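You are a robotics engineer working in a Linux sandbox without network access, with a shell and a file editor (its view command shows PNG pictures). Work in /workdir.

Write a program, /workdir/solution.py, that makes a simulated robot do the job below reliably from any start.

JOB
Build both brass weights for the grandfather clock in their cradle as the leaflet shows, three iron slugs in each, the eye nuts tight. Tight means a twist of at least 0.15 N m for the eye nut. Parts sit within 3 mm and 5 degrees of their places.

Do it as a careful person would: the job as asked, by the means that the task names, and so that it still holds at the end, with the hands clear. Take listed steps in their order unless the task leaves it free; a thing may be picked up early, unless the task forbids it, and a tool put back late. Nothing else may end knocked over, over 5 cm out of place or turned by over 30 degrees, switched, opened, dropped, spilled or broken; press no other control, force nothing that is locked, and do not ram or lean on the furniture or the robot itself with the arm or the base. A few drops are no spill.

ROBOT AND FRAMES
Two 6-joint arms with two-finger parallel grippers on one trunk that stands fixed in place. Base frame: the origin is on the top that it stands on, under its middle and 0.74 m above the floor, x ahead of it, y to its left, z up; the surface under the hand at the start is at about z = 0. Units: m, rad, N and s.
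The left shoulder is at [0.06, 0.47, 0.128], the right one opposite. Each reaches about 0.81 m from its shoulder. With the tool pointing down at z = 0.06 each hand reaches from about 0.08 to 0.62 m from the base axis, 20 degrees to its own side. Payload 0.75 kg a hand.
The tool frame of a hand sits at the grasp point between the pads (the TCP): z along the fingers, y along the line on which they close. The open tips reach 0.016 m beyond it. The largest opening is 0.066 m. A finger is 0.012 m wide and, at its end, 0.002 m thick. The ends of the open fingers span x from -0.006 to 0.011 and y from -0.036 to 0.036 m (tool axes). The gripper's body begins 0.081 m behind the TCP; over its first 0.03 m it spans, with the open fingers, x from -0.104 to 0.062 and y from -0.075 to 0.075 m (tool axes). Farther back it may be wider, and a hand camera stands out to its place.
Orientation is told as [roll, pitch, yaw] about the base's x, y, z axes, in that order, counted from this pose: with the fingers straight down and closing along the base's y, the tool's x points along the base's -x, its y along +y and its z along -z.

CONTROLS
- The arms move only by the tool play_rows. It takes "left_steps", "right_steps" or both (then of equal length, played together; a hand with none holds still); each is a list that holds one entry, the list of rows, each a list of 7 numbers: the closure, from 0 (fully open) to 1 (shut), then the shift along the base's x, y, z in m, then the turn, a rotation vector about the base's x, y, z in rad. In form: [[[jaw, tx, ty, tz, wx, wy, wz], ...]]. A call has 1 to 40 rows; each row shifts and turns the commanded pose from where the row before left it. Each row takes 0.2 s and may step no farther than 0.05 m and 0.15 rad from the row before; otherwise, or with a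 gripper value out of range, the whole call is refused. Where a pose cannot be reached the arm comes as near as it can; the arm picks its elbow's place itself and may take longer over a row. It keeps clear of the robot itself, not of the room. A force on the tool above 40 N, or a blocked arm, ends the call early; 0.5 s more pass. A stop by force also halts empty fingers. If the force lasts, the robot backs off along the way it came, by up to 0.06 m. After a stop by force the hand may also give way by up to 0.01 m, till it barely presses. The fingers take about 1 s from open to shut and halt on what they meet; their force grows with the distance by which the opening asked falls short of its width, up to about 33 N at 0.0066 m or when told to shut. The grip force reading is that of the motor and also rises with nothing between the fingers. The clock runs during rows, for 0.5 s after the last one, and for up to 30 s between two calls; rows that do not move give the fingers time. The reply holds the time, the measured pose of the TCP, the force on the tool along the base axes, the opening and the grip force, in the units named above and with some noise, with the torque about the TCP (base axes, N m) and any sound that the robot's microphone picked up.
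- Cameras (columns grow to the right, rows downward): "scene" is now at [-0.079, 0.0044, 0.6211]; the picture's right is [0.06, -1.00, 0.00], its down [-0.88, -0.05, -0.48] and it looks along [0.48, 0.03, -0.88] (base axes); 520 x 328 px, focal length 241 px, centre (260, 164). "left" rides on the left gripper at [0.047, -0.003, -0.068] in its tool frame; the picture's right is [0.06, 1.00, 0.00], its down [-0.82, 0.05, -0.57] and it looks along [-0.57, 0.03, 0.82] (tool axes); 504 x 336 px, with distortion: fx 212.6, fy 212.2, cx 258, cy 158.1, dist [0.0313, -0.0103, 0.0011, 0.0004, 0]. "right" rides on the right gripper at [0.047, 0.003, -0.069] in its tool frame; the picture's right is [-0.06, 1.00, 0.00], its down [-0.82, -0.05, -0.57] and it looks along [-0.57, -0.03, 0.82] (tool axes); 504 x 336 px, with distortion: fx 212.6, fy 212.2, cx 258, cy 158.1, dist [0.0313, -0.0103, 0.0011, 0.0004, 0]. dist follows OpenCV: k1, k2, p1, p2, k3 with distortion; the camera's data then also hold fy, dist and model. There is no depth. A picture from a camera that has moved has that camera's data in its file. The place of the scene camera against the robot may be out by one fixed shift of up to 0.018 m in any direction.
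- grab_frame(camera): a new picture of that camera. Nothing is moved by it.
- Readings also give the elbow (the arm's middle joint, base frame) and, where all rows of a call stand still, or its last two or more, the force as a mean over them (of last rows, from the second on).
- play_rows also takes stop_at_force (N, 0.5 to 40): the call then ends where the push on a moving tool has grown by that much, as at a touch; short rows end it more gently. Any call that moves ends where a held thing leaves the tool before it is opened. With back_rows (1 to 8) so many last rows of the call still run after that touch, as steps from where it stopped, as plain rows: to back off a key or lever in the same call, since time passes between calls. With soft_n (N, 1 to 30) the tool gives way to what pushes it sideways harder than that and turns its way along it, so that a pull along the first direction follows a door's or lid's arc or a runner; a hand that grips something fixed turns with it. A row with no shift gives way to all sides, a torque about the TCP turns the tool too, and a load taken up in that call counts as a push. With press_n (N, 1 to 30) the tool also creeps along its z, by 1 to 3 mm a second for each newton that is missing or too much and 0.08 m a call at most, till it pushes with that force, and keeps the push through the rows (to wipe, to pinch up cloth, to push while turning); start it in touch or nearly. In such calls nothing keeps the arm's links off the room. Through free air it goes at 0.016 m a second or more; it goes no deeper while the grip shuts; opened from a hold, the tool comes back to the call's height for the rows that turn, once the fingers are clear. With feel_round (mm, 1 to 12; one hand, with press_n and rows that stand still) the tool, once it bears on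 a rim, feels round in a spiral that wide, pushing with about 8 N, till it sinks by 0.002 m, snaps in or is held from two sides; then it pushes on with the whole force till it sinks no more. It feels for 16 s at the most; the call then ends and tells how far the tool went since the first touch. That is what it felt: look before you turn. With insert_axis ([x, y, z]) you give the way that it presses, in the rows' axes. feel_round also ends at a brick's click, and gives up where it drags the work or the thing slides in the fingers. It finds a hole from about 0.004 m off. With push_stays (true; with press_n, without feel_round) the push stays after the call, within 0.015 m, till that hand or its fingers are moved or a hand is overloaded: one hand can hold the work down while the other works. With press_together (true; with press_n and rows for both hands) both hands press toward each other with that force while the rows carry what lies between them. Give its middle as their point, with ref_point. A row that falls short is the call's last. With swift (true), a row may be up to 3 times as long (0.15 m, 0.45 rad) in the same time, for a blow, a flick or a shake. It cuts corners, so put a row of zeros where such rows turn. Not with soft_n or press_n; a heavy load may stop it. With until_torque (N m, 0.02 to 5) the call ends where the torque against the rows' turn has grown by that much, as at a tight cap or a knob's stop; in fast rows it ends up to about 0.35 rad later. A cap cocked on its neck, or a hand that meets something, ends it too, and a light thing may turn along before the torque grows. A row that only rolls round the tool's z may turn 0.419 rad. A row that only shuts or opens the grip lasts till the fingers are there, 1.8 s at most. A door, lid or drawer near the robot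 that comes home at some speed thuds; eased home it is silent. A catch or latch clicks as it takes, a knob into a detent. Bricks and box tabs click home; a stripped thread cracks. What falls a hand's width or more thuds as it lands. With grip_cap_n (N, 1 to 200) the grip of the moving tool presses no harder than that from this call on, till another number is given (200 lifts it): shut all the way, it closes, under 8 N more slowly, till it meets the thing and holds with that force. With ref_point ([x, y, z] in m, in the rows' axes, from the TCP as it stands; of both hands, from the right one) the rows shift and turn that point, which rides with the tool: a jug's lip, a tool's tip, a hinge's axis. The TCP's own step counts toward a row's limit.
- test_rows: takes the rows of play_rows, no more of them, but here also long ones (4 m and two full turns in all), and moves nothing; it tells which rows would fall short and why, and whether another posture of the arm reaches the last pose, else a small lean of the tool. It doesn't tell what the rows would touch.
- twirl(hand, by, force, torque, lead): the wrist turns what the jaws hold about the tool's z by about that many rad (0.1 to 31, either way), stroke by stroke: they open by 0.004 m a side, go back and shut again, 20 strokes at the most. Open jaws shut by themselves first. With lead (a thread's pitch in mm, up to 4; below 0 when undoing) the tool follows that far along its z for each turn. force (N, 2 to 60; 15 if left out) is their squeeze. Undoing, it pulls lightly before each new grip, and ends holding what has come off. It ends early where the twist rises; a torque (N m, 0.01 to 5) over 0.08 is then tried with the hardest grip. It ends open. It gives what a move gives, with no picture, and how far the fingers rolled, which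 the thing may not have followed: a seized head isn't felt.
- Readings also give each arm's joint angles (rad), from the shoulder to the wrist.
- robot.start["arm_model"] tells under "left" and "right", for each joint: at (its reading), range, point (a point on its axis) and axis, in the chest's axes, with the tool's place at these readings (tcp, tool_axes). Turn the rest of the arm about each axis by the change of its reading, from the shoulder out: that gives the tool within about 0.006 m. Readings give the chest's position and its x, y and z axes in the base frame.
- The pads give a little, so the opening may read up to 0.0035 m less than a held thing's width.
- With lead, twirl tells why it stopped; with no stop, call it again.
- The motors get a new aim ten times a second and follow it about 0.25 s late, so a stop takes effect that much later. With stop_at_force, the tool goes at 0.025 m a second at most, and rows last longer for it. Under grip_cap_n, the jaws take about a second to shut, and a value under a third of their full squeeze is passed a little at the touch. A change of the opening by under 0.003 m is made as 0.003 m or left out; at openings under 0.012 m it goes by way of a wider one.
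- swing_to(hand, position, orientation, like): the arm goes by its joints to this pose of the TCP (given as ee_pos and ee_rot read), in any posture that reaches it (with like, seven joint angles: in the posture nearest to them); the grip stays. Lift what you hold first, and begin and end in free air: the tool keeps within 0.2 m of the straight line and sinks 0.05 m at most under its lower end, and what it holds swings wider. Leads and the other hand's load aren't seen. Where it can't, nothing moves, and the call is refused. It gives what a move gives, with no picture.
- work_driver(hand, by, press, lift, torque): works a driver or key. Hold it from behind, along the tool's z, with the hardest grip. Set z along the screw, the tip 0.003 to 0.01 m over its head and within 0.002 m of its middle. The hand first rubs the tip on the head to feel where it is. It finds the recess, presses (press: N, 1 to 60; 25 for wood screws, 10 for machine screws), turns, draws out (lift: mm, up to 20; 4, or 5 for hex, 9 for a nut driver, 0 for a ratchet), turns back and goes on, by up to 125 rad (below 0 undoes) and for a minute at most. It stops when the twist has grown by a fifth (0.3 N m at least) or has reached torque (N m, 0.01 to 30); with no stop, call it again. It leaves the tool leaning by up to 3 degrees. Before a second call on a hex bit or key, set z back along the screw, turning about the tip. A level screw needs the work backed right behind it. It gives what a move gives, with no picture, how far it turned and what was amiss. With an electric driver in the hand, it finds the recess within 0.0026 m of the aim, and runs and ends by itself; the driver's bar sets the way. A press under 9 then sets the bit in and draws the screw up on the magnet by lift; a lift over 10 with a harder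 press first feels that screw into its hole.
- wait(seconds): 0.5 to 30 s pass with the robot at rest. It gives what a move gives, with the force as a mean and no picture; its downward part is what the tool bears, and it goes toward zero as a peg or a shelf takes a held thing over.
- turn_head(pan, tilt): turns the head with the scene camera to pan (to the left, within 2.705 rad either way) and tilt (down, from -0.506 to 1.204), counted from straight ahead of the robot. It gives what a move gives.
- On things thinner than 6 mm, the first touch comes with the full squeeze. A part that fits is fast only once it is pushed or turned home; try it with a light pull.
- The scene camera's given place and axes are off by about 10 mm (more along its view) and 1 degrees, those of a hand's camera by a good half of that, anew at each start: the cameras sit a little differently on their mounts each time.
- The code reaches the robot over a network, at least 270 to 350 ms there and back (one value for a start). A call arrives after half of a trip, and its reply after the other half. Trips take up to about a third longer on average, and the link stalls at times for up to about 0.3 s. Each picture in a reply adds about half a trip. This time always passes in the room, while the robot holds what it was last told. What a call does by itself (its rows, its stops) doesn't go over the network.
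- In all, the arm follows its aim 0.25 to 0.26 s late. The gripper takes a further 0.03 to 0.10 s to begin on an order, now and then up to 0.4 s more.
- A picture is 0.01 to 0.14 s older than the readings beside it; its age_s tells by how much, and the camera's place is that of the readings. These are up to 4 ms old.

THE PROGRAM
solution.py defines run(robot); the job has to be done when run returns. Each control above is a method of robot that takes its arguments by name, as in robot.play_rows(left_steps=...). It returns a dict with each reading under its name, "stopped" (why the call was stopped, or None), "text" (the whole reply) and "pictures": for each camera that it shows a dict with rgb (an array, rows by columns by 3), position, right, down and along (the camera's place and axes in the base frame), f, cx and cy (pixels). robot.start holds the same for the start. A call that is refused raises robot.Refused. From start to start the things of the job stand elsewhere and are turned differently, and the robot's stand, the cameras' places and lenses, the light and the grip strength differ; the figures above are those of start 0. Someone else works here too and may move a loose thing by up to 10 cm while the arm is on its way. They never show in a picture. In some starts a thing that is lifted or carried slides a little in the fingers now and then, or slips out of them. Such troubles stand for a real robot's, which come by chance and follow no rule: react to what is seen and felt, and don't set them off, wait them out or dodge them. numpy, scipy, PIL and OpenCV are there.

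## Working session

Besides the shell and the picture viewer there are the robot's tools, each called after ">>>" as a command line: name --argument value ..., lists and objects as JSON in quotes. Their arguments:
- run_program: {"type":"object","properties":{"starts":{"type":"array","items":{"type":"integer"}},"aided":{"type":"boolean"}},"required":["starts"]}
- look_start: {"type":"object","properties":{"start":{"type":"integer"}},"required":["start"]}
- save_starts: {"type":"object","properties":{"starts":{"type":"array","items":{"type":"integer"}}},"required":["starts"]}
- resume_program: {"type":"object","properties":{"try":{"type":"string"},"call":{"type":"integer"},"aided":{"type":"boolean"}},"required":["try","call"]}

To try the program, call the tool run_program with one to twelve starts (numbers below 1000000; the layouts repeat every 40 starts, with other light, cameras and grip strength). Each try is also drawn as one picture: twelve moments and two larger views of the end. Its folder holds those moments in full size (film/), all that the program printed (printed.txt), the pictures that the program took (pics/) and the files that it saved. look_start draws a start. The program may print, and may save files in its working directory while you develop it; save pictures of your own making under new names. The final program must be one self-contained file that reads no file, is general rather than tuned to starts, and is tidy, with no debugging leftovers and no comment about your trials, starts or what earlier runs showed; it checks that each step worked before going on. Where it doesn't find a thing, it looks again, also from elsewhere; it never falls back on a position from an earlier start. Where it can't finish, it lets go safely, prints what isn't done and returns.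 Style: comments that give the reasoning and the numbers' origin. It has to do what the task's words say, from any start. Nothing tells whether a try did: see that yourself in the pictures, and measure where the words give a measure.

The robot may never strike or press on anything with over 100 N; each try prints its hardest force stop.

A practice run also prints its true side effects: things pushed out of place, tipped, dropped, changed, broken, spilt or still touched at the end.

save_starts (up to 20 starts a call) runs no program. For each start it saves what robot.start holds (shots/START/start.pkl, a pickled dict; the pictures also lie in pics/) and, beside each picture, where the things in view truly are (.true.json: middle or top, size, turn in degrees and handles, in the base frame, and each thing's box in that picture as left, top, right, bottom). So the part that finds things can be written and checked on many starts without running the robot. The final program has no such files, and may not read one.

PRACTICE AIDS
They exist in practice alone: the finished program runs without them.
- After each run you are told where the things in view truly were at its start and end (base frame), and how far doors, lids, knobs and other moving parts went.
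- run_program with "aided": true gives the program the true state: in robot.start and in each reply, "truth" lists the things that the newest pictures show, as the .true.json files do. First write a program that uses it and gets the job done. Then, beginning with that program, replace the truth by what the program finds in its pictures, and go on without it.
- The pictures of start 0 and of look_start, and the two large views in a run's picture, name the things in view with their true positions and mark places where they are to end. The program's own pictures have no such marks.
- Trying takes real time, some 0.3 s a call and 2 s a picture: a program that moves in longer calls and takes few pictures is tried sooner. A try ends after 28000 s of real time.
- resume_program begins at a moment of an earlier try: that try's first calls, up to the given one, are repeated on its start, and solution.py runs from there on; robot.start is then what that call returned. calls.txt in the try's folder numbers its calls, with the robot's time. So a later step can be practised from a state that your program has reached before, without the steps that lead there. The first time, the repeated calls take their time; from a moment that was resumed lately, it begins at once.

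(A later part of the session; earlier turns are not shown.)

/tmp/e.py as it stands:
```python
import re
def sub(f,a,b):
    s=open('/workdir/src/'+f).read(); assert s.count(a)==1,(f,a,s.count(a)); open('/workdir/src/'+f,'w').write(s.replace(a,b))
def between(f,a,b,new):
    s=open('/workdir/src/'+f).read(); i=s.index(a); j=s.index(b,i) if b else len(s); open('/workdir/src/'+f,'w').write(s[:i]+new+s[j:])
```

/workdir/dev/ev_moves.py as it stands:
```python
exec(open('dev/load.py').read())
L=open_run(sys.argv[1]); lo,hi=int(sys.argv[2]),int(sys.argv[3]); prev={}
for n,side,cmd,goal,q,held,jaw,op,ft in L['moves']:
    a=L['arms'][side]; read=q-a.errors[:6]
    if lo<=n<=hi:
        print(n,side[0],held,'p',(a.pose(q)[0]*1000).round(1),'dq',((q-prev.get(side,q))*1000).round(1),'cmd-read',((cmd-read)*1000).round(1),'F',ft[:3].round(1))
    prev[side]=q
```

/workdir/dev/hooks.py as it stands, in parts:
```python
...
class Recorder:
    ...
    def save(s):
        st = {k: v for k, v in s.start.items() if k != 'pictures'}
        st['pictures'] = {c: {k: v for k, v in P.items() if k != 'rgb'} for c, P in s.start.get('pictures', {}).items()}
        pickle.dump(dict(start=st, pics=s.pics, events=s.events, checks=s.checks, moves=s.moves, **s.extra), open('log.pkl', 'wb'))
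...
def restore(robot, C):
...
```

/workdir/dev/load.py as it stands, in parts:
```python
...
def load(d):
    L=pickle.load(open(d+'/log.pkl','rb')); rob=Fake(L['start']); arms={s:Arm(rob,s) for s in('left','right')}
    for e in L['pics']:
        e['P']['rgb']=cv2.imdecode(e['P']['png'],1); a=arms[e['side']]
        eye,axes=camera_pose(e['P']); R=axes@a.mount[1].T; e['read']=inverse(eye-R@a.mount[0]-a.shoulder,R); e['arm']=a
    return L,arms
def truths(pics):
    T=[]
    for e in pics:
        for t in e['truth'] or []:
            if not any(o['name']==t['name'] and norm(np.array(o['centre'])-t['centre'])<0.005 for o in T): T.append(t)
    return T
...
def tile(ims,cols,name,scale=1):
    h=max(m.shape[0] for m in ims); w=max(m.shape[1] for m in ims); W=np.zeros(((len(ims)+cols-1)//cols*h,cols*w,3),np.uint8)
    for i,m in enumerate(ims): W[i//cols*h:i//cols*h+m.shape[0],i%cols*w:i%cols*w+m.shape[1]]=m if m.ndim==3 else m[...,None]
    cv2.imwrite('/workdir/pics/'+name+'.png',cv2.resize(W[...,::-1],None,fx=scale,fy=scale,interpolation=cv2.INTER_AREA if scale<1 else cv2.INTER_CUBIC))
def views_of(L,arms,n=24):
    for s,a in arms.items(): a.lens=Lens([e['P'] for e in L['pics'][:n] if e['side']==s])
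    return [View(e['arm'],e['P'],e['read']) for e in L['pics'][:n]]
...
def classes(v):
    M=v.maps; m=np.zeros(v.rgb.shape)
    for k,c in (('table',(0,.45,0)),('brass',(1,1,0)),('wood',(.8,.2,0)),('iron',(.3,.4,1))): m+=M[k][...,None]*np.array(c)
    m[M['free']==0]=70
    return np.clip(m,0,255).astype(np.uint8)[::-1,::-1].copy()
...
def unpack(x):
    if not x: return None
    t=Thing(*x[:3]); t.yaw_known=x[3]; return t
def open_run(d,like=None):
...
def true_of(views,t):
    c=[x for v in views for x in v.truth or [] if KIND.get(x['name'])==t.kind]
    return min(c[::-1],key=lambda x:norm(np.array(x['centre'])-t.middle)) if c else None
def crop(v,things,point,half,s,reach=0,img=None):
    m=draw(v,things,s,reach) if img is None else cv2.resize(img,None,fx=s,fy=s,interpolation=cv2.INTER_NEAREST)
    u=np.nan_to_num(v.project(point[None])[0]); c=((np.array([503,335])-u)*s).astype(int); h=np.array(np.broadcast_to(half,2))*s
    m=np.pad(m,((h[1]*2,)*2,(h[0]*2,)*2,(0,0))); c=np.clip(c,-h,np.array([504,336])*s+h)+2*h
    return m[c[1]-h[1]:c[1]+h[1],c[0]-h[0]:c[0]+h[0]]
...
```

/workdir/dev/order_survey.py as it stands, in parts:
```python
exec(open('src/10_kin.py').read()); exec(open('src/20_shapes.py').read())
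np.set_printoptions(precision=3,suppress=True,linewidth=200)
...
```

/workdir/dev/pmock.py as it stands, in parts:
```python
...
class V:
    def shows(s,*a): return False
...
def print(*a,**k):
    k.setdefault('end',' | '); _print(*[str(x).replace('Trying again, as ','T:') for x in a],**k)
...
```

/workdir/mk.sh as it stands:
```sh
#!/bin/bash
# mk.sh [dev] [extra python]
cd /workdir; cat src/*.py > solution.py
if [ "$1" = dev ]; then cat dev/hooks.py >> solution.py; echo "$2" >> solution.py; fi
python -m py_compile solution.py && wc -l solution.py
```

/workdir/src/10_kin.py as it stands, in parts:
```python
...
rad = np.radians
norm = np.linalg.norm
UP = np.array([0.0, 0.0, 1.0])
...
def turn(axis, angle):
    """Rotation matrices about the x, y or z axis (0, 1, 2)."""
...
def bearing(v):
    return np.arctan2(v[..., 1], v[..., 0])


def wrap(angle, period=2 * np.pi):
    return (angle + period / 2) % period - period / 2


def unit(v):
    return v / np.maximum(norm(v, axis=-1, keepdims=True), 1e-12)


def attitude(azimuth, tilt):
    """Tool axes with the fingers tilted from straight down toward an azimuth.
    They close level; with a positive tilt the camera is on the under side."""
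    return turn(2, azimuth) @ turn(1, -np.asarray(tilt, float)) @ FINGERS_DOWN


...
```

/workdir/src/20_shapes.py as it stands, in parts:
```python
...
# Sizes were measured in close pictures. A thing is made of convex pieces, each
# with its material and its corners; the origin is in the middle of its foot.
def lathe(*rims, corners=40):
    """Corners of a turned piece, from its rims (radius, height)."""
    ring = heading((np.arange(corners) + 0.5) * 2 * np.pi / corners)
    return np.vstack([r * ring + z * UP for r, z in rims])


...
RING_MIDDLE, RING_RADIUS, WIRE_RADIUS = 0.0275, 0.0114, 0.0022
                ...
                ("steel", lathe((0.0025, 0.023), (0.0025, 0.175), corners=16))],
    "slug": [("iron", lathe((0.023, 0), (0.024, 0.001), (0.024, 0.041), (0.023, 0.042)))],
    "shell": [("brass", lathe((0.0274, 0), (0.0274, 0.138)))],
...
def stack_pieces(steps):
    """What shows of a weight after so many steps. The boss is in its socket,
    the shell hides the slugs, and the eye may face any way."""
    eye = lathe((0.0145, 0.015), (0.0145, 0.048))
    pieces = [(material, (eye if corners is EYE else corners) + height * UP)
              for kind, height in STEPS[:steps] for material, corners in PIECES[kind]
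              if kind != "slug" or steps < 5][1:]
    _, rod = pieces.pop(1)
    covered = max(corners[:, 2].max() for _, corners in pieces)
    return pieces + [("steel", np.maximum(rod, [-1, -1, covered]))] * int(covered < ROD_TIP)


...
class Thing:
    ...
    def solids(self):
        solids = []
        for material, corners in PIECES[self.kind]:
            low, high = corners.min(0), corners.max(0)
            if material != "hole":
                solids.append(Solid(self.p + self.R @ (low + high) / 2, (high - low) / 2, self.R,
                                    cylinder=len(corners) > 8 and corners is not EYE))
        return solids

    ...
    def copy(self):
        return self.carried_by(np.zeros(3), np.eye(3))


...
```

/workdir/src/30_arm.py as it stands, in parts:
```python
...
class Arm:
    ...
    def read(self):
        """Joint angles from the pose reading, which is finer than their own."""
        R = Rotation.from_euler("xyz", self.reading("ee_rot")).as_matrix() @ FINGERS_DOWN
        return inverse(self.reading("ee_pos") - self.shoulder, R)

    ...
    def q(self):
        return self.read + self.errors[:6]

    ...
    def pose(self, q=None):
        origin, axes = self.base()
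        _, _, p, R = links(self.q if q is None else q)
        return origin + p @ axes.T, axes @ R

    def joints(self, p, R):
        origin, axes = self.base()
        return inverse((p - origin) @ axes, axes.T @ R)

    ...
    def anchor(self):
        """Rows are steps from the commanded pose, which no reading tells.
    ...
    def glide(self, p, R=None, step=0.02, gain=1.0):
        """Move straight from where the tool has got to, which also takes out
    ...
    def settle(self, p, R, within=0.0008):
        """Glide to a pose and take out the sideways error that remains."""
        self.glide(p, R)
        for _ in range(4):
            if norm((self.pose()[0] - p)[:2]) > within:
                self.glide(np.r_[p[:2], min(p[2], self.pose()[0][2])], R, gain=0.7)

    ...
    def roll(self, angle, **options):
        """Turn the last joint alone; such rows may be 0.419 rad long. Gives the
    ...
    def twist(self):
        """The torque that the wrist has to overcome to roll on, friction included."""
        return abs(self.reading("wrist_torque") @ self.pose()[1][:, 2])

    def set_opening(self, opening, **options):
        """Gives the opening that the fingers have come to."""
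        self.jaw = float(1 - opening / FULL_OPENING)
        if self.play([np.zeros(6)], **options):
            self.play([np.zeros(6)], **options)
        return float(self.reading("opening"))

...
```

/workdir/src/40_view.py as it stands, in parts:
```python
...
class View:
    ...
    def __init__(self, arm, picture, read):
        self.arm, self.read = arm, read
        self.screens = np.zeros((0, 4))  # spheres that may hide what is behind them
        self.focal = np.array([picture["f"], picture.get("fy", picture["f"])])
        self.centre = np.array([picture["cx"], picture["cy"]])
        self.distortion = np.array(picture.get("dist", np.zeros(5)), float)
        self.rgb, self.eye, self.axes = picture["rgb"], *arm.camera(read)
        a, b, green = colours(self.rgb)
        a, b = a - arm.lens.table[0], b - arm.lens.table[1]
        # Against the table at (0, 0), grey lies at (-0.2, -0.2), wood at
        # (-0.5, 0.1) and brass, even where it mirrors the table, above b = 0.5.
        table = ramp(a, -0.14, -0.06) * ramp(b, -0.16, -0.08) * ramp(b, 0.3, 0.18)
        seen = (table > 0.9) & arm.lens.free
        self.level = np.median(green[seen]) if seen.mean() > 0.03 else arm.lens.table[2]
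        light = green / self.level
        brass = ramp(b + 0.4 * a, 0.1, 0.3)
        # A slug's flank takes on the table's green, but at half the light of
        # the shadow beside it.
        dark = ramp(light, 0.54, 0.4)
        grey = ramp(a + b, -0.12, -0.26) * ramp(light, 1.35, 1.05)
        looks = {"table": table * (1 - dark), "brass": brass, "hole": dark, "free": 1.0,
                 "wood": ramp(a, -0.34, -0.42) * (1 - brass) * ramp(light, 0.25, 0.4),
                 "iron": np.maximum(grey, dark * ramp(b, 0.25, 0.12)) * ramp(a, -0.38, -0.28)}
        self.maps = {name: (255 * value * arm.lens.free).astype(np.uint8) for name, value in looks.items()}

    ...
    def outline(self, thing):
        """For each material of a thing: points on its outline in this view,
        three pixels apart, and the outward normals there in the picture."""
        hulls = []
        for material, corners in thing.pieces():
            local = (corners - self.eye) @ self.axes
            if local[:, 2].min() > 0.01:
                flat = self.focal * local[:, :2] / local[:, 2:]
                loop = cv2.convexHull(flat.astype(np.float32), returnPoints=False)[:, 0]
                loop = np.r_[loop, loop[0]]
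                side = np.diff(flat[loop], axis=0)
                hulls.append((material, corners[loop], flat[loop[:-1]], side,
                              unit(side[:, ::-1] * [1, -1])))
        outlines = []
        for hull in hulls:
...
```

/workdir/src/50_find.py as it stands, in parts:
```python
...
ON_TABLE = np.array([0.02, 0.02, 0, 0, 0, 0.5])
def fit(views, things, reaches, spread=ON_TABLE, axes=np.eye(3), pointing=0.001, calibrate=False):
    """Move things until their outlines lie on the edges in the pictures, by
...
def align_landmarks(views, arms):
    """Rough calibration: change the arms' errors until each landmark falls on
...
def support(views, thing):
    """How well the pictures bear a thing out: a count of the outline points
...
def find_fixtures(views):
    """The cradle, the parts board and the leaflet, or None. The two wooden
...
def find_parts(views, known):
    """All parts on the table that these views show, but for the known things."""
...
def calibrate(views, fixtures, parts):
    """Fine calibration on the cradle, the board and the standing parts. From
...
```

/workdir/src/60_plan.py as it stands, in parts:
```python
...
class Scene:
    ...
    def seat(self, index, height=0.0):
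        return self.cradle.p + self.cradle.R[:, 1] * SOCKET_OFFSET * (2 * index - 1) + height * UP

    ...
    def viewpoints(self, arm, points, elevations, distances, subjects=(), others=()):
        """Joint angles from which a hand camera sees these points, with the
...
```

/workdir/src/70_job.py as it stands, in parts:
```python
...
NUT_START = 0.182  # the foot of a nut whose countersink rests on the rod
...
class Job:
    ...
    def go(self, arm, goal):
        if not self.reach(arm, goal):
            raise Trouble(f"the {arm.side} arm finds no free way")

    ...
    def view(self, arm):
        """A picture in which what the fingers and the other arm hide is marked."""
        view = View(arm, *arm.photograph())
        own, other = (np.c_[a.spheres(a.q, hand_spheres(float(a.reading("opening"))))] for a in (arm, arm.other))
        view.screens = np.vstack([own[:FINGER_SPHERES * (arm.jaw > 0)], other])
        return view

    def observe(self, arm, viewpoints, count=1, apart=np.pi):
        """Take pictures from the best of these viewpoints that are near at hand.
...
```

View /workdir/runs/033_start79/film.png

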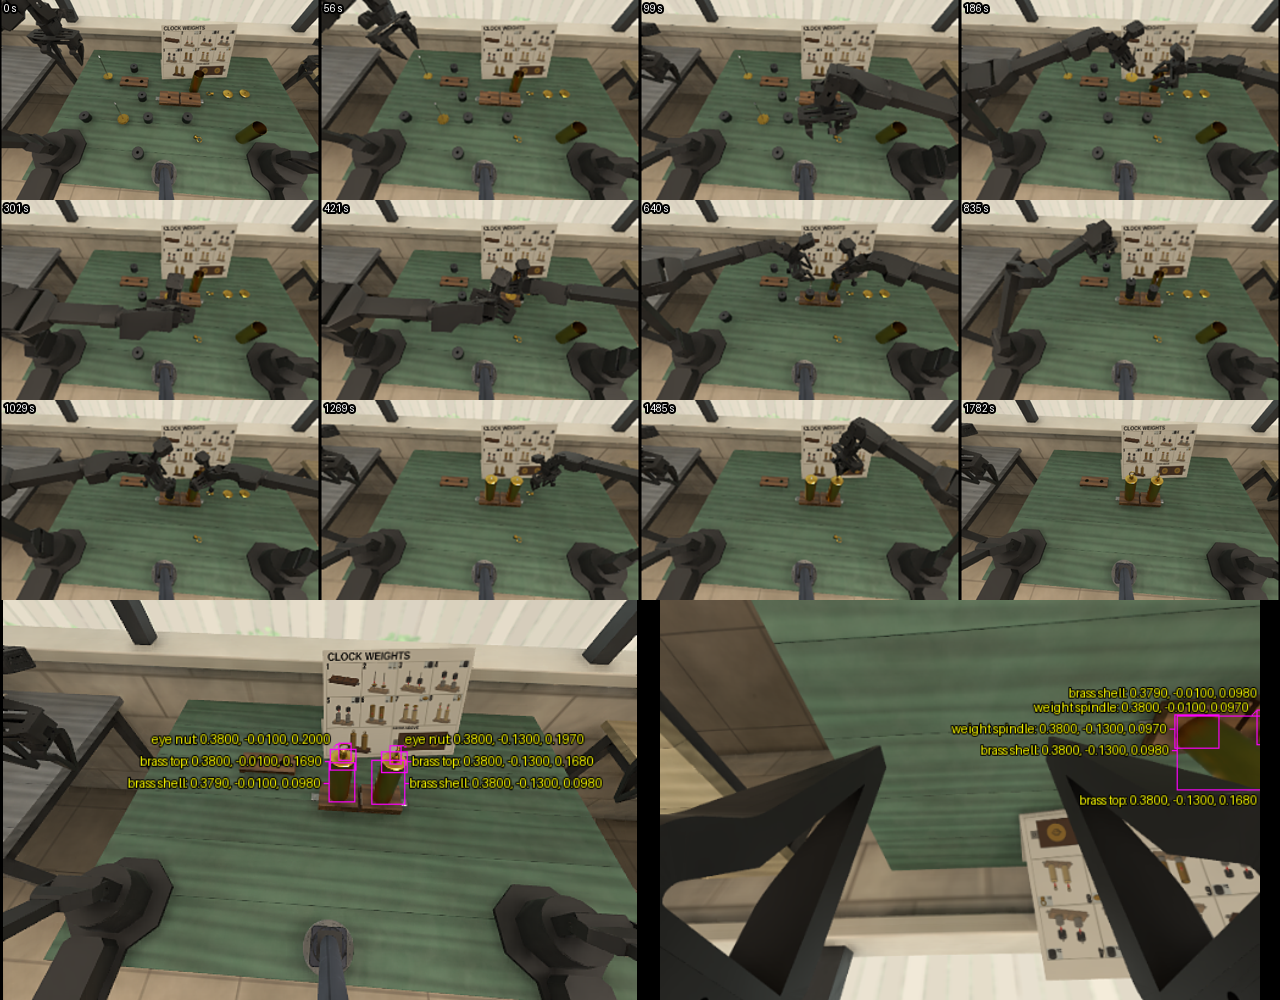

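```bash
cd /workdir && python dev/ev_moves.py 033_start79 871 921 | cut -c1-200 | sed 's/  */ /g'; python - <<'EOF'
exec(open('dev/load.py').read())
L=open_run('033_start79')
for m in L['moves']:
    if m[0] in (876,697): print(m[4])
for n in (127,130,131):
    print([(t['name'],t['centre'],t['tilt']) for t in L['pics'][n]['truth'] if t['centre'][2]>0.09])
EOF
ls runs/033_start79/film | tail -5
```

```text
871 r None p [385.9 -12.9 221.6] dq [ 0.4 -12.5 32.5 1.9 -29.6 0.9] cmd-read [ 5.7 -37.8 4.1 -2.3 -6. 2. ] F [ 7.6 10.4 3.1]
872 r None p [385.4 -14.2 221.2] dq [-0.3 0.8 -1.7 -0.9 8.8 -0.6] cmd-read [ 7.1 -27.6 -6.7 -3.2 -4.4 1.2] F [ 0.1 0.1 -2.2]
873 r None p [385.2 -13.7 224.6] dq [ 0.2 -1.3 -8.2 1.8 4.3 -1.1] cmd-read [ 8. -21.4 -3.1 -5.5 -9.4 1.8] F [-0.8 -1.7 -1.3]
874 r None p [386.3 -12.8 222.3] dq [ 0.3 0.8 7.4 -2.8 -12.7 0.4] cmd-read [ 8.6 -17.4 0.5 -4.6 -5.4 2. ] F [-3.3 -3.7 -1.1]
875 r None p [384.9 -12.5 221.4] dq [ 1.9 -0.1 2.5 1.4 1. -0.8] cmd-read [ 6.7 -17.2 -2. -6. -6.4 2.8] F [-3.7 -4.3 -1.4]
876 r None p [384.2 -11.8 221.8] dq [ 1.6 -1. 0.8 0.4 -2. -0.1] cmd-read [ 5.1 -16.3 -2.8 -6.4 -4.4 2.9] F [-1. -2. 1.2]
877 r None p [386.1 -14.2 218.5] dq [ -0.8 1.2 7.4 -13.1 -0.3 2453.8] cmd-read [ 5.9 -17.5 -10.1 6.7 -4.1 6.2] F [3.9 3.5 4.4]
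878 r None p [389.6 -12.2 227.3] dq [ -1.1 -9.7 -5. -5.5 -20.6 8.9] cmd-read [ 7. -7.7 -5.2 12.2 16.6 -2.7] F [3.1 2.2 4.4]
879 r None p [380.1 -11.4 220.6] dq [ 10.7 1.5 12.5 11.5 17. -3140.8] cmd-read [ -3.8 -9.2 -17.6 0.7 -0.4 -3.6] F [-2.8 -3.5 -1.9]
880 r None p [387.3 -13.6 219.9] dq [-14.9 18.6 -30.4 6.1 19.9 -5.3] cmd-read [ -4.4 -6.8 -17.2 1. -5. -5.1] F [-6.5 -8.3 -3.6]
881 r None p [387. -12.9 219. ] dq [-0.1 -1. 5.2 3.7 -6.7 -6.8] cmd-read [ -0.5 -20.4 -3.9 -3. -9.1 1.6] F [3.2 6.6 2. ]
882 r None p [388.3 -13.6 217.8] dq [-0.5 -0.8 5.5 -6.4 -5.3 3.1] cmd-read [ 3.5 -29.5 0.9 0. -10.4 4.9] F [4.5 6.8 3. ]
883 r None p [387.5 -13.4 216.3] dq [ 0.5 -1. 6.4 2.6 -4. -0.4] cmd-read [ 6.8 -36.2 3.4 -0.8 -12.1 8.4] F [5.4 6.4 1.3]
884 r None p [386.9 -14.3 216.5] dq [ -0.3 -11.8 20.8 0.6 -16.5 1.5] cmd-read [ 10.2 -30.8 -8.7 -1.5 -2.4 10.2] F [7.2 9.2 3. ]
886 r None p [388.8 -14.8 220.3] dq [-0.6 -6.1 0.5 -7.4 -7.3 5.1] cmd-read [-0.4 -1.2 1.2 3. 0.4 -2.3] F [1.5 1.6 6.1]
887 r None p [389. -14.7 220. ] dq [-0.2 0.7 -0.2 0.1 -0.5 -0.2] cmd-read [-0.2 -2. 1.4 2.9 0.9 -2.1] F [2.2 2.1 6.7]
888 r None p [388.9 -15.2 220. ] dq [-0.5 -1.2 1.4 0.5 0.7 -0.6] cmd-read [ 0.3 -0.8 0. 2.5 0.2 -1.5] F [ 0. -1.2 7. ]
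889 r None p [381.6 -11.6 218.9] dq [ 11.5 -0.9 3.7 8.1 3.9 3135.3] cmd-read [-11.2 0.2 -3.7 -5.7 -3.7 2. ] F [-3.1 -1.4 4.9]
890 r None p [384.9 -12.1 213.3] dq [-2.5 11.3 -1.6 -8.3 -1.6 3.3] cmd-read [ -8.7 -11.2 -2.1 2.6 -2.1 -1.3] F [-1.7 -0.3 0.8]
891 r None p [385.8 -13.8 208.5] dq [ -3.8 3.4 7.8 2.2 -0.6 -3139.4] cmd-read [ -4.9 -14.6 -9.8 0.4 -1.5 -3.5] F [-3.1 -2.7 -1.4]
892 r None p [386.7 -12.9 221.9] dq [ 0.1 0.2 -41.8 -1.2 27.4 1. ] cmd-read [ -4.8 -30.8 -23.4 3. 1.1 -3.7] F [ 0.3 0.8 -3. ]
893 r None p [385.6 -12.4 222.4] dq [-0.1 -2.2 2.4 6.3 -1.7 -1.3] cmd-read [ -5.1 -28.2 -23.3 0.6 4.4 -4.3] F [ 0.1 2. -2.9]
894 r None p [384.7 -12.5 226.1] dq [ 0.2 0.7 -13.8 3. 14.3 1.5] cmd-read [ -5.3 -28.9 -9.5 -2.4 -9.9 -5.8] F [1.5 2.6 0. ]
895 r None p [384.5 -12.4 226. ] dq [ 0.4 -2. 4.1 -0. -4. -1.5] cmd-read [ -5.7 -26.9 -13.6 -2.3 -5.9 -4.3] F [4.8 8.9 4.1]
896 r None p [385.9 -14.3 223. ] dq [ -0.8 2.4 4.3 -9.1 1.7 3131.9] cmd-read [ -4.8 -29.2 -18. 6.8 -7.6 3.6] F [-0.8 0.7 -0.6]
897 r None p [386.1 -12.8 225.4] dq [-0.6 0.9 -7.8 5.4 -0.6 -0.4] cmd-read [ -4.2 -30.1 -10.1 1.3 -7. 4. ] F [ 1.5 1.9 -1.6]
898 r None p [386.1 -12.9 227.1] dq [ -1.1 -2.5 -0.9 2.8 -0.1 -3134.1] cmd-read [ -3.1 -27.6 -9.2 -1.4 -6.9 -3.5] F [-2.4 -1.9 -3.3]
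899 r None p [386.6 -13.8 221.5] dq [ -0.3 -0.1 17.6 -3.8 -11.4 0.8] cmd-read [ -0.5 -21.5 -4.8 -1.4 -3.4 -3.5] F [4.2 5.8 2.9]
900 r None p [386.6 -13.8 221.5] dq [0. 0. 0. 0. 0. 0.] cmd-read [ 1.3 -17.8 -11.3 -0.9 0.4 -3.6] F [1.3 0.6 0.1]
901 r None p [386.7 -13.9 221.5] dq [-0.3 -0.1 0.2 0.1 -0.1 -0.3] cmd-read [ 3.4 -14.3 -17.1 -0.6 4.2 -3.5] F [2.6 1.8 1.5]
902 r None p [385.7 -14.4 221.2] dq [ 1.3 -1.7 3. -1.1 2.1 -0.1] cmd-read [ 4.1 -9.3 -25.3 1. 5.8 -3.3] F [-3.9 -6.2 -3.6]
903 r None p [386.3 -13.6 223.2] dq [ -0.3 3.9 -12.7 0.8 6.6 -1.1] cmd-read [ 5.2 -8.5 -20.4 1.4 1.4 -2. ] F [-4. -6.1 -3.5]
904 r None p [384.5 -11.7 223.2] dq [ 3.5 -1.3 3. 3. -5.6 0.3] cmd-read [ 1.7 -7.2 -23.4 -1.6 7.1 -2.3] F [-1.1 -1.7 0.7]
905 r None p [384.2 -12.1 223. ] dq [ 1.2 1.2 -2.1 -3.3 4.9 0.5] cmd-read [ 0.5 -8.4 -21.2 1.7 2.2 -2.7] F [-2.7 -3.9 -0.1]
906 r None p [386.5 -14.3 219.6] dq [ -3. 6. -1.3 -7.9 6.7 3127.5] cmd-read [ 3.5 -14.4 -19.9 9.6 -4.5 11.3] F [-3.4 -6.4 0.6]
907 r None p [387.5 -14.7 219.7] dq [-0.9 -0.1 0.1 -2.8 -1.5 0.9] cmd-read [ 4.4 -14.3 -20. 12.4 -3.1 10.4] F [0.9 1.7 1.2]
908 r None p [386.3 -12.4 223.3] dq [ 1. -1.1 -7.8 9.3 -1.1 -3124.3] cmd-read [ 3.4 -13.2 -12.2 3. -2. -6.9] F [-2.5 -5. -0.9]
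909 r None p [384.5 -12.4 218.7] dq [ 0.5 -0.1 13.4 5.7 -4.7 -10. ] cmd-read [ 2.1 -22.1 -4.4 0. -5.8 -1.2] F [-1.9 -2. -0.9]
910 r None p [385.6 -11.5 216.2] dq [ -0.2 0.5 9. -1.3 -14.3 0.1] cmd-read [ 1.2 -29.9 -6.6 -1.3 -0.3 4.9] F [6. 8.3 3.7]
911 r None p [385.1 -12.4 216.3] dq [-0.2 -6.7 11.2 0.1 -6.7 1. ] cmd-read [ 0.6 -31.8 -9.5 -3. 1.5 9.4] F [6.1 9.9 3.9]
912 r None p [384.8 -13. 217. ] dq [ 1.6 -1.1 -0.9 -5.1 3.8 7.3] cmd-read [ -1. -30.7 -8.6 2.1 -2.3 2. ] F [3.9 6.3 2.4]
913 r None p [384. -13.4 217.1] dq [-0.5 -1.5 1.5 3.5 2.3 -2.5] cmd-read [ -0.5 -29.2 -10.2 -1.4 -4.6 4.5] F [2.7 2.8 0.9]
915 r None p [386.5 -16. 218.5] dq [ -1.9 -5.7 5.5 -12.8 -3.5 3074.8] cmd-read [-0.8 1.1 -2.5 1.9 3. 1.4] F [-0.1 -0.1 4.9]
916 r None p [385.9 -15.4 217.6] dq [ 1.4 1.1 1. 0.2 -1. 115.3] cmd-read [-2.2 -0. -3.5 1.8 4. 6.1] F [1.1 2.4 8.5]
917 r None p [385.8 -15.8 217.1] dq [ 0.1 0.1 0.8 -0.9 1.4 117.9] cmd-read [-2.3 -0.1 -4.3 2.7 2.6 8.2] F [0.8 2.5 8.8]
918 r None p [386.1 -16.4 217. ] dq [ -0.3 0.8 -1.6 -2.2 3.3 115.3] cmd-read [-2. -0.9 -2.7 4.9 -0.8 12.9] F [-3. -3.9 4.4]
919 r None p [386.9 -17.3 216.6] dq [ -0.9 1.8 -2.3 -3.5 4.1 125.6] cmd-read [-1.1 -2.7 -0.4 8.4 -4.8 7.3] F [-2.9 -4.8 5.9]
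920 r None p [388.3 -18.8 217. ] dq [ -0.8 -1.3 0.9 -7.9 0.9 112.9] cmd-read [-0.3 -1.4 -1.2 16.3 -5.7 14.4] F [-2.7 -5.6 5.4]
921 r None p [400.8 -21.6 223.1] dq [-15.5 -1.1 -10.8 -16.1 -19.7 -1.3] cmd-read [15.2 -0.2 9.6 32.5 14. 15.7] F [ 3.4 1.2 -2.1]
[ 0.8107  0.3947  1.0372 -0.003   1.698   0.0476]
[ 0.9572  0.474   0.956  -0.003   1.3299 -0.5571]
[('weight spindle', [0.38, -0.01, 0.097], 0), ('iron slug', [0.381, -0.011, 0.096], 0), ('iron slug', [0.38, -0.01, 0.138], 0), ('brass shell', [0.38, -0.13, 0.098], 0), ('brass top', [0.38, -0.13, 0.168], 0), ('weight spindle', [0.38, -0.13, 0.097], 0), ('iron slug', [0.379, -0.13, 0.138], 0), ('iron slug', [0.38, -0.129, 0.096], 0), ('brass shell', [0.38, -0.01, 0.098], 0), ('brass top', [0.38, -0.01, 0.169], 0), ('eye nut', [0.38, -0.13, 0.197], 0), ('eye nut', [0.377, -0.01, 0.259], 2), ('leaflet', [0.649, -0.158, 0.133], 0)]
[('weight spindle', [0.38, -0.01, 0.097], 0), ('iron slug', [0.38, -0.011, 0.096], 0), ('iron slug', [0.38, -0.01, 0.138], 0), ('brass shell', [0.38, -0.13, 0.098], 0), ('brass top', [0.38, -0.13, 0.168], 0), ('weight spindle', [0.38, -0.13, 0.097], 0), ('iron slug', [0.379, -0.13, 0.138], 0), ('iron slug', [0.38, -0.129, 0.096], 0), ('brass shell', [0.38, -0.01, 0.098], 0), ('brass top', [0.38, -0.01, 0.169], 0), ('eye nut', [0.38, -0.13, 0.197], 0), ('eye nut', [0.38, -0.01, 0.203], 0), ('leaflet', [0.649, -0.158, 0.133], 0)]
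[('weight spindle', [0.38, -0.01, 0.097], 0), ('iron slug', [0.38, -0.011, 0.096], 0), ('iron slug', [0.38, -0.01, 0.138], 0), ('brass shell', [0.38, -0.13, 0.098], 0), ('brass top', [0.38, -0.13, 0.168], 0), ('weight spindle', [0.38, -0.13, 0.097], 0), ('iron slug', [0.379, -0.13, 0.138], 0), ('iron slug', [0.38, -0.129, 0.096], 0), ('brass shell', [0.38, -0.01, 0.098], 0), ('brass top', [0.38, -0.01, 0.169], 0), ('eye nut', [0.38, -0.13, 0.197], 0), ('eye nut', [0.38, -0.01, 0.203], 0), ('leaflet', [0.649, -0.158, 0.133], 0)]
07_835s.png
08_1029s.png
09_1269s.png
10_1485s.png
11_1782s.png
```

```bash
cd /workdir && ls runs/033_start79/ runs/033_start79/film; python - <<'EOF'
import cv2
m=cv2.imread('runs/033_start79/film/11_1782s.png'); print(m.shape)
h,w=m.shape[:2]; c=m[int(h*.30):int(h*.6),int(w*.47):int(w*.7)]
cv2.imwrite('pics/dbg.png',cv2.resize(c,None,fx=700/c.shape[1],fy=700/c.shape[1],interpolation=cv2.INTER_CUBIC))
EOF
tail -5 runs/033_start79/calls.txt | cut -c1-300; grep -c . runs/033_start79/calls.txt
```

```text
runs/033_start79/:
calls.txt
diag.txt
film
film.png
log.pkl
pics
printed.txt
solution.py

runs/033_start79/film:
00_0s.png
01_56s.png
02_99s.png
03_186s.png
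04_301s.png
05_421s.png
06_640s.png
07_835s.png
08_1029s.png
09_1269s.png
10_1485s.png
11_1782s.png
(400, 640, 3)
920 1771.9 s play_rows
921 1774.1 s play_rows
922 1775.6 s play_rows
923 1776.8 s play_rows
924 1782.1 s play_rows
924
```

View /workdir/pics/dbg.png

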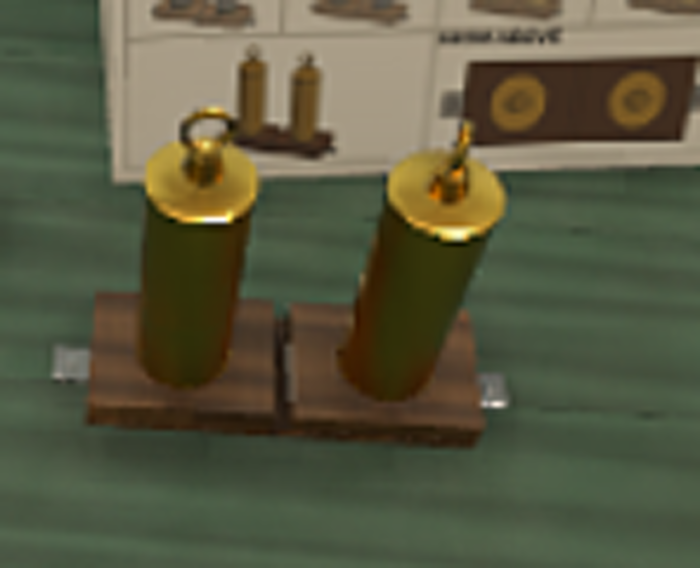

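```bash
cd /workdir && cat dev/exp_top.py | head -30; cat > dev/exp_nut.py <<'EOF'

def run(robot):
    global REC
    REC = robot = Recorder(robot)
    try:
        job = restore(robot, pickle.load(open('/workdir/runs/033_start79/log.pkl', 'rb'))['checks'][860])
        for a in job.arms: a.reply = robot.start; a.anchor(); a.way_out=None; a.jaw=0
        left, right = job.arms
        def truth(tag):
            job.view(left); print(tag, [(t['name'], t['centre'], t['tilt'], t['yaw']) for t in REC.truth if t['centre'][2] > .16 and t['centre'][1] > -.07])
        job.observe(left, job.scene.viewpoints(left, job.scene.seat(1, 0.19)[None], (5,15), (0.24,0.28), job.scene.stacks[1]))
        truth('end')
        t = [t for t in REC.truth if t['name']=='eye nut' and t['centre'][1] > -.07][0]
        nut = job.slack_nuts[1]; nut.R = turn(2, rad(t['yaw'] + 90))
        wire = job.scene.seat(1, NUT_START - 0.0025 + RING_MIDDLE + RING_RADIUS); arm = right
        R = attitude(bearing(wire - arm.shoulder), rad(13)); p = wire - 0.003 * R[:, 2]
        low = arm.joints(p, R); high = arm.joints(p + 0.04 * UP - 0.025 * unit((wire - arm.shoulder) * [1, 1, 0]), R)
        across = nut.R[:, 0] @ R
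        low[5] += np.arctan2(-across[0], across[1]); low[5] += wrap(low[5] + 1.1, np.pi) - 1.1 - low[5]; high[5] = low[5]; print(low, high)
        job.go(arm, high); p, R = arm.pose(low); arm.glide(p, R, step=0.007)
        for k in range(12):
            arm.settle(p, arm.pose(np.r_[low[:5], arm.goal[5]])[1])
            arm.set_opening(0.01); o = arm.set_opening(0); tw = []
            end = min(arm.q[5] + np.pi, 1.9); step = (end - arm.q[5]) / 4
            for i in range(4):
                arm.roll(step); tw.append(round(arm.twist(), 2))
                if tw[-1] > 0.45: break
            arm.set_opening(0.046); truth('%d open %.4f %s' % (k, o, tw))
            if tw[-1] > 0.45: break
            arm.roll(-np.pi)
    except Exception: print(traceback.format_exc()[-1500:])
    finally: robot.save()
EOF
./mk.sh dev "$(cat dev/exp_nut.py)"
```

```text
RESUME=('029_start81', 519)
_lower = Arm.lower
class Done(Exception): pass
def lower2(arm, p, R, tight=()):
    left = _lower(arm, p, R, tight)
    job = JOB; s = job.scene
    pt = s.seat(0, 0.168)[None]
    vp = s.viewpoints(arm.other, pt, (0, 5, 10), (0.11, 0.13, 0.16, 0.2), s.stacks[0] + [s.cradle])
    vs = job.observe(arm.other, vp, 3, np.pi) + [job.view(arm)]
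    diag('PICS', [v.number for v in vs], [x for x in REC.pics[-2]['truth'] if x['name'] in ('brass top', 'brass shell', 'weight spindle')])
    diag('hand', mm(arm.pose()[0]), arm.pose()[1][:, 2], arm.pose()[1][:, 1], mm(arm.held.p), arm.reading('opening'))
    job.release(arm)
    vs = [job.view(arm.other), job.view(arm)]
    diag('PICS', [v.number for v in vs], [x for x in REC.pics[-2]['truth'] if x['name'] in ('brass top', 'brass shell', 'weight spindle')])
    raise Done
Arm.lower = lower2
def _build(job):
    global JOB
    JOB = job
    try: job.advance()
    except Done: pass
Job.build = _build
Job.finish = lambda j: None
2112 solution.py
```

>>> resume_program --try "033_start79" --call 924 --aided true

```text
start 79: the program ran to its end; ended at 1942 s after 102 calls; force stops 0; side effects: none; picture: runs/034_start79/film.png
truly, at the start (base frame, m): weight spindle middle [0.231, 0.22, 0.087], turned 35.0 degrees; iron slug middle [0.071, 0.117, 0.021], turned -43.0 degrees; iron slug middle [0.373, 0.142, 0.021], turned -60.0 degrees; iron slug middle [0.226, 0.413, 0.021], turned -30.0 degrees; brass shell middle [0.178, -0.367, 0.069], turned -55.0 degrees; brass top middle [0.438, -0.354, 0.008], turned -81.0 degrees; weight spindle middle [0.518, 0.382, 0.087], turned -132.0 degrees; iron slug middle [0.598, 0.229, 0.021], turned 63.0 degrees; iron slug middle [0.258, -0.105, 0.021], turned 120.0 degrees; iron slug middle [0.244, 0.093, 0.021], turned -50.0 degrees; brass shell middle [0.46, -0.156, 0.069], turned 124.0 degrees; brass top middle [0.448, -0.453, 0.008], turned 20.0 degrees; eye nut middle [0.434, -0.248, 0.006], turned 165.0 degrees; eye nut middle [0.159, -0.156, 0.006], turned -29.0 degrees; parts board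 middle [0.49, 0.21, 0.009], turned -90.0 degrees
truly, at the end (base frame, m): weight spindle middle [0.38, -0.01, 0.097], turned 177.0 degrees; brass shell middle [0.38, -0.13, 0.098], turned -179.0 degrees; brass top middle [0.38, -0.13, 0.168], turned -55.0 degrees; brass shell middle [0.38, -0.01, 0.098], turned 57.0 degrees; brass top middle [0.38, -0.01, 0.168], turned -56.0 degrees; eye nut middle [0.38, -0.13, 0.197], turned 169.0 degrees; eye nut middle [0.38, -0.01, 0.197], turned 39.0 degrees; parts board middle [0.49, 0.21, 0.009], turned -90.0 degrees; leaflet middle [0.649, -0.158, 0.133], turned -83.0 degrees
end [('brass top', [0.38, -0.01, 0.169], 0, -53.0), ('eye nut', [0.38, -0.01, 0.2], 0, -80.0)]
[ 0.9543  0.6427  0.6381 -0.0041  1.6248 -0.7792] [ 0.9547  0.5578  0.6484 -0.0042  1.6995 -0.7792]
0 open 0.0048 [np.float64(0.08), np.float64(0.15), np.float64(0.18), np.float64(0.16)] [('brass top', [0.38, -0.01, 0.169], 0, -53.0), ('eye nut', [0.38, -0.01, 0.2], 0, 125.0)]
1 open 0.0059 [np.float64(0.06), np.float64(0.17), np.float64(0.13), np.float64(0.13)] [('brass top', [0.38, -0.009, 0.169], 0, -54.0), ('eye nut', [0.38, -0.01, 0.199], 0, -58.0)]
2 open 0.0055 [np.float64(0.1), np.float64(0.14), np.float64(0.14), np.float64(0.13)] [('brass top', [0.38, -0.009, 0.169], 0, -54.0), ('eye nut', [0.38, -0.01, 0.199], 0, 125.0)]
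3 open 0.0044 [np.float64(0.09), np.float64(0.09), np.float64(0.11), np.float64(0.09)] [('brass top', [0.38, -0.009, 0.169], 0, -54.0), ('eye nut', [0.38, -0.01, 0.198], 0, -57.0)]
4 open 0.0057 [np.float64(0.02), np.float64(0.13), np.float64(0.15), np.float64(0.17)] [('brass top', [0.38, -0.009, 0.169], 0, -54.0), ('eye nut', [0.38, -0.01, 0.198], 0, 124.0)]
5 open 0.0046 [np.float64(0.15), np.float64(0.12), np.float64(0.16), np.float64(0.12)] [('brass top', [0.38, -0.009, 0.169], 0, -54.0), ('eye nut', [0.38, -0.01, 0.197], 0, -56.0)]
6 open 0.0055 [np.float64(0.08), np.float64(0.1), np.float64(0.14), np.float64(0.15)] [('brass top', [0.38, -0.01, 0.169], 0, -54.0), ('eye nut', [0.38, -0.01, 0.197], 0, 125.0)]
7 open 0.0057 [np.float64(0.22), np.float64(0.7)] [('brass top', [0.38, -0.01, 0.168], 0, -56.0), ('eye nut', [0.38, -0.01, 0.197], 0, 39.0)]
```

```bash
cd /workdir && cat > /tmp/a1.py <<'EOF'
exec(open('dev/load.py').read())
ims=[]
L=open_run('033_start67')
for ev in L['events']:
    if ev[0]=='locate' and ev[1][0][0] in (104,108,112):
        v=L['views'](ev[1])[0]; t=unpack(ev[2]); ims+= [crop(v,[t],t.middle,50,3,reach=2), crop(v,[],t.middle,50,3,img=classes(v))]; print(v.level, v.arm.lens.table)
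ims=ims[:4]
L=open_run('033_start89')
T=[t for t in truths(L['pics'][:24]) if t['name']=='weight spindle']; print(T)
c=np.array(T[[t['tilt']>0 for t in T].index(True)]['centre'])+[.008,.003,0]
V=[L['view'](n) for n in range(24)]; V=sorted((v for v in V if v.shows(c*[1,1,0],0.6)),key=lambda v:norm(v.eye-c))
for v in V[:8]: ims.append(crop(v,[],c-0.04*UP,50,3)); print(v.number,norm(v.eye-c).round(2))
tile(ims,4,'dbg')
EOF
OMP_NUM_THREADS=1 python /tmp/a1.py
```

```text
129.86789 [np.float32(0.21501458), np.float32(0.2510036), np.float32(114.404305)]
129.72728 [np.float32(0.21501458), np.float32(0.2510036), np.float32(114.404305)]
135.54276 [np.float32(0.23702714), np.float32(0.23392498), np.float32(116.192215)]Traceback (most recent call last):
  File "/tmp/a1.py", line 8, in <module>
    L=open_run('033_start89')
  File "<string>", line 64, in open_run
ValueError: min() iterable argument is empty
```

View /workdir/pics/dbg.png

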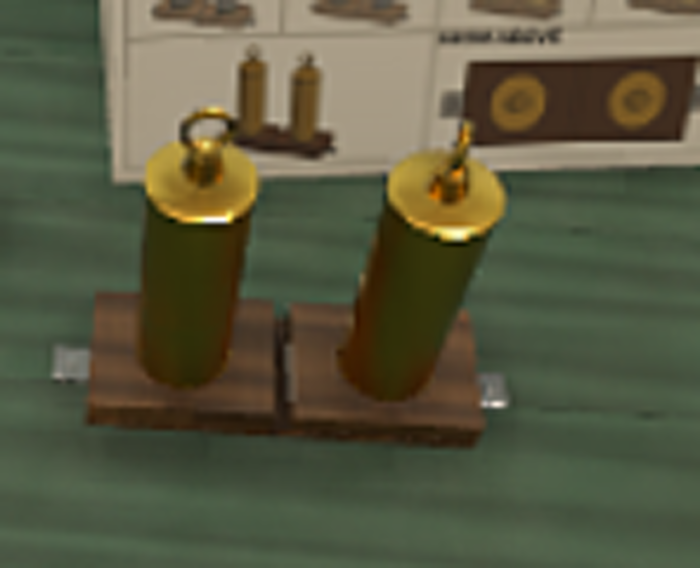

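```bash
cd /workdir && cat > /tmp/a1.py <<'EOF'
exec(open('dev/load.py').read())
ims=[]
L=open_run('033_start67')
for ev in L['events']:
    if ev[0]=='locate' and ev[1][0][0] in (104,112):
        v=L['views'](ev[1])[0]; t=unpack(ev[2]); ims+= [crop(v,[t],t.middle,50,3,reach=2), crop(v,[],t.middle,50,3,img=classes(v))]
ims=ims[:4]
L,arms=load('runs/033_start89'); V=views_of(L,arms,24); align_landmarks(V,list(arms.values())); F=find_fixtures(V); P=find_parts(V,F); calibrate(V,F,P)
T=[t for t in truths(L['pics'][:24]) if t['name']=='weight spindle']; print(T)
t=min(P,key=lambda p:norm(p.p-[.41,.33,0])); print(t.kind,t.p,support(V,t))
V=sorted((v for v in V if v.shows(t.p,0.6)),key=lambda v:norm(v.eye-t.p))
for v in V[:8]: ims.append(crop(v,[t],t.p+0.03*UP,50,3))
tile(ims,4,'dbg')
EOF
OMP_NUM_THREADS=1 python /tmp/a1.py
```

```text
[{'name': 'weight spindle', 'centre': [0.41, 0.334, 0.076], 'size': [0.057, 0.057, 0.175], 'yaw': 97.0, 'tilt': 33, 'foot_top_z': [-0.012, 0.165]}, {'name': 'weight spindle', 'centre': [0.168, -0.021, 0.087], 'size': [0.057, 0.057, 0.175], 'yaw': 175.0, 'tilt': 0, 'foot_top_z': [0.0, 0.175]}]
top [0.4221 0.2956 0.    ] (np.float64(84.96263798419176), np.float64(0.8132088477302539))
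```

View /workdir/pics/dbg.png

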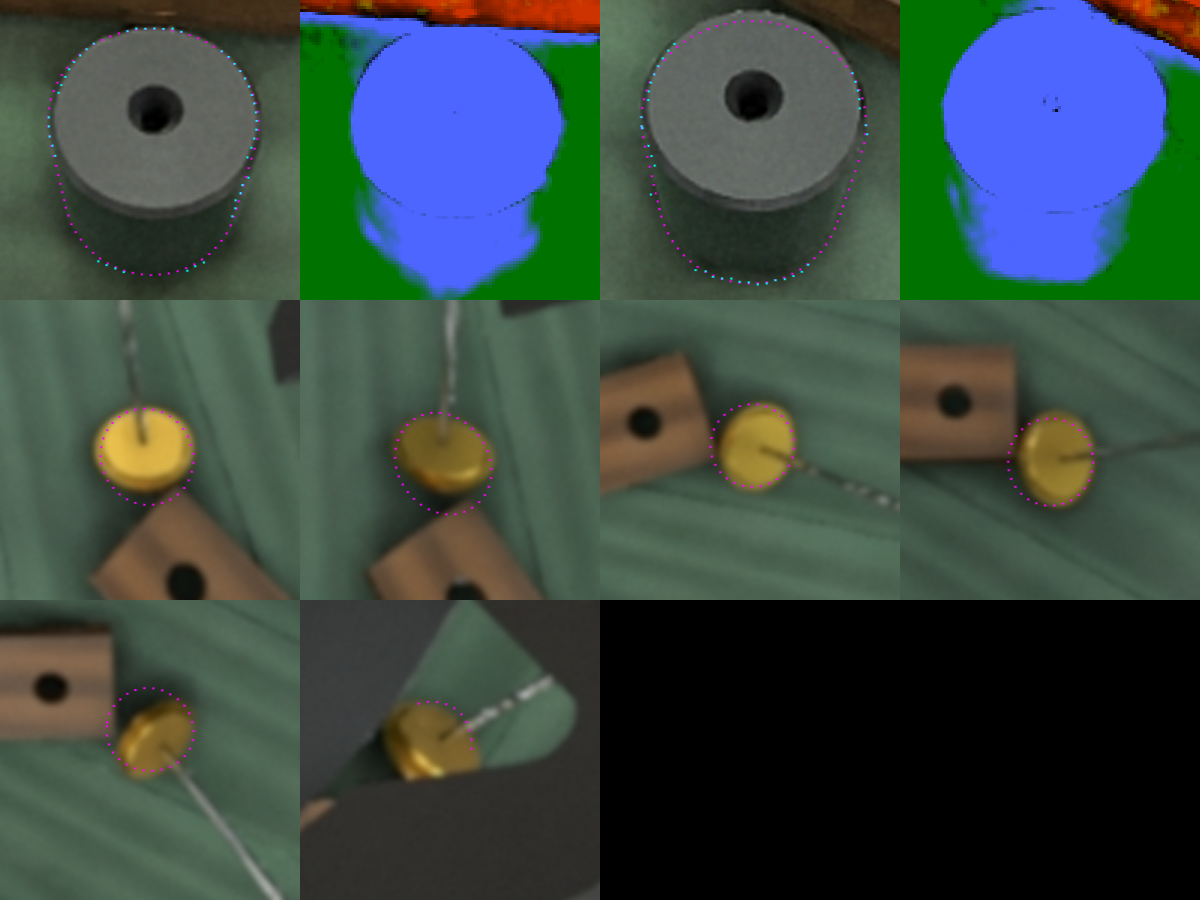

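```bash
cd /workdir && cat > /tmp/s1.py <<'EOF'
exec(open('dev/load.py').read())
import os
R=[r for r in sorted(os.listdir('runs')) if r[:3] in('032','033') and r not in('032_start48','033_start89','033_start88')]
S=[];M=[]
for run in R:
    L=open_run(run); row=[]
    for i,ev in enumerate(L['events']):
        if ev[0]=='locate' and ev[2][0]=='slug':
            V=L['views'](ev[1]); t=unpack(ev[2]); x=true_of(V,t)
            if x is None or norm(t.middle-x['centre'])>0.02: continue
            t0=t.p.copy(); t.p=t.p+[.002,-.002,0]
            fit(V,[t],(14,8,4,2,2),ON_TABLE*[1,1,1,1,1,0],pointing=0.0003); c,s=support(V,t); row.append((s,*(1000*(t.middle-x['centre']))[:2],*np.array(x['centre'])[:2]))
    row=np.array(row); A=np.c_[np.ones(len(row)),row[:,3:]]; res=row[:,1:3]-A@np.linalg.lstsq(A,row[:,1:3],rcond=None)[0]
    print(run,'n',len(row),'share',np.percentile(row[:,0],[0,20,50]).round(2),'res',np.percentile(norm(res,axis=1),[50,90,100]).round(1))
EOF
OMP_NUM_THREADS=1 python /tmp/s1.py > /tmp/s1_old.txt
python - <<'EOF'
exec(open('/tmp/e.py').read())
sub('20_shapes.py','''(0.024, 0.041), (0.023, 0.042)))],''','''(0.024, 0.041), (0.023, 0.042))),
             ("face", lathe((0.0228, 0.042)))],''')
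sub('20_shapes.py','''              if kind != "slug" or steps < 5][1:]''','''              if material != "face" and (kind != "slug" or steps < 5)][1:]''')
sub('20_shapes.py','''            if material != "hole":''','''            if high[2] > low[2]:''')
sub('20_shapes.py','''the origin is in the middle of its foot.
''','''the origin is in the middle of its foot.
# Flat pieces are only marks to be seen from above: a socket, a slug's light face.
''')
sub('40_view.py','''"hole": dark, "free": 1.0,''','''"hole": dark, "face": grey * (1 - dark), "free": 1.0,''')
sub('40_view.py','''            if local[:, 2].min() > 0.01:''','''            hidden = material == "face" and unit(self.eye - corners[0]) @ thing.R[:, 2] < 0.25
            if local[:, 2].min() > 0.01 and not hidden:''')
EOF
OMP_NUM_THREADS=1 python /tmp/s1.py > /tmp/s1_new.txt; paste /tmp/s1_old.txt <(cut -d' ' -f4- /tmp/s1_new.txt)
```

```text
032_start47 n 12 share [0.59 0.83 0.88] res [0.7 1.1 2.3]	share [0.5  0.73 0.75] res [0.8 1.7 3.3]
032_start51 n 12 share [0.6  0.93 0.94] res [0.7 1.2 1.6]	share [0.18 0.64 0.8 ] res [0.7 1.4 2.2]
032_start53 n 8 share [0.27 0.51 0.69] res [1.5 2.7 2.8]	share [0.1  0.2  0.52] res [1.2 1.9 2.6]
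032_start57 n 12 share [0.44 0.79 0.9 ] res [0.4 0.6 0.7]	share [0.36 0.53 0.69] res [0.8 2.5 3. ]
032_start73 n 15 share [0.51 0.67 0.91] res [0.7 0.9 1.1]	share [0.41 0.54 0.7 ] res [0.8 3.  4.8]
032_start76 n 14 share [0.75 0.85 0.9 ] res [0.4 0.9 1.1]	share [0.4  0.66 0.77] res [0.4 1.2 3.2]
032_start82 n 14 share [0.43 0.82 0.88] res [0.6 1.1 1.3]	share [0.29 0.45 0.73] res [1.2 2.5 3.1]
033_start116 n 14 share [0.67 0.87 0.91] res [0.6 1.  1.2]	share [0.1  0.63 0.77] res [0.7 2.4 3.5]
033_start45 n 16 share [0.38 0.84 0.91] res [0.4 1.1 1.3]	share [0.25 0.74 0.8 ] res [0.5 2.2 4.1]
033_start67 n 18 share [0.07 0.3  0.64] res [0.7 1.7 2.2]	share [0.05 0.42 0.59] res [0.8 2.7 4.1]
033_start72 n 14 share [0.63 0.77 0.92] res [0.5 0.8 1.2]	share [0.41 0.69 0.78] res [0.5 1.3 3.2]
033_start79 n 14 share [0.07 0.83 0.92] res [0.4 1.  1. ]	share [0.12 0.75 0.83] res [0.7 1.7 2.4]
033_start93 n 16 share [0.49 0.66 0.81] res [0.7 1.6 2.9]	share [0.2  0.29 0.62] res [1.3 2.4 2.8]
```

```bash
cd /workdir && cat > /tmp/s2.py <<'EOF'
exec(open('dev/load.py').read())
ims=[]
for run in ('033_start93','033_start67','032_start53','033_start116'):
    L=open_run(run); row=[]
    for i,ev in enumerate(L['events']):
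        if ev[0]=='locate' and ev[2][0]=='slug':
            V=L['views'](ev[1]); t=unpack(ev[2]); x=true_of(V,t)
            if x is None or norm(t.middle-x['centre'])>0.02: continue
            fit(V,[t],(8,4,2,2),ON_TABLE*[1,1,1,1,1,0],pointing=0.0003); row.append((support(V,t)[1],V[0],t))
    row.sort(key=lambda r:r[0])
    for s,v,t in (row[0],row[2],row[4]): ims.append(crop(v,[t],t.middle,75,2,reach=4)); print(run,v.number,round(s,2),norm(v.eye-t.middle).round(2))
tile(ims,4,'dbg')
EOF
OMP_NUM_THREADS=1 python /tmp/s2.py
```

```text
033_start93 63 0.22 0.11
033_start93 83 0.29 0.1
033_start93 74 0.35 0.17
033_start67 89 0.22 0.11
033_start67 83 0.41 0.1
033_start67 100 0.44 0.17
032_start53 59 0.1 0.1
032_start53 73 0.41 0.1
032_start53 66 0.63 0.17
033_start116 96 0.1 0.1
033_start116 61 0.5 0.1
033_start116 72 0.74 0.1
```

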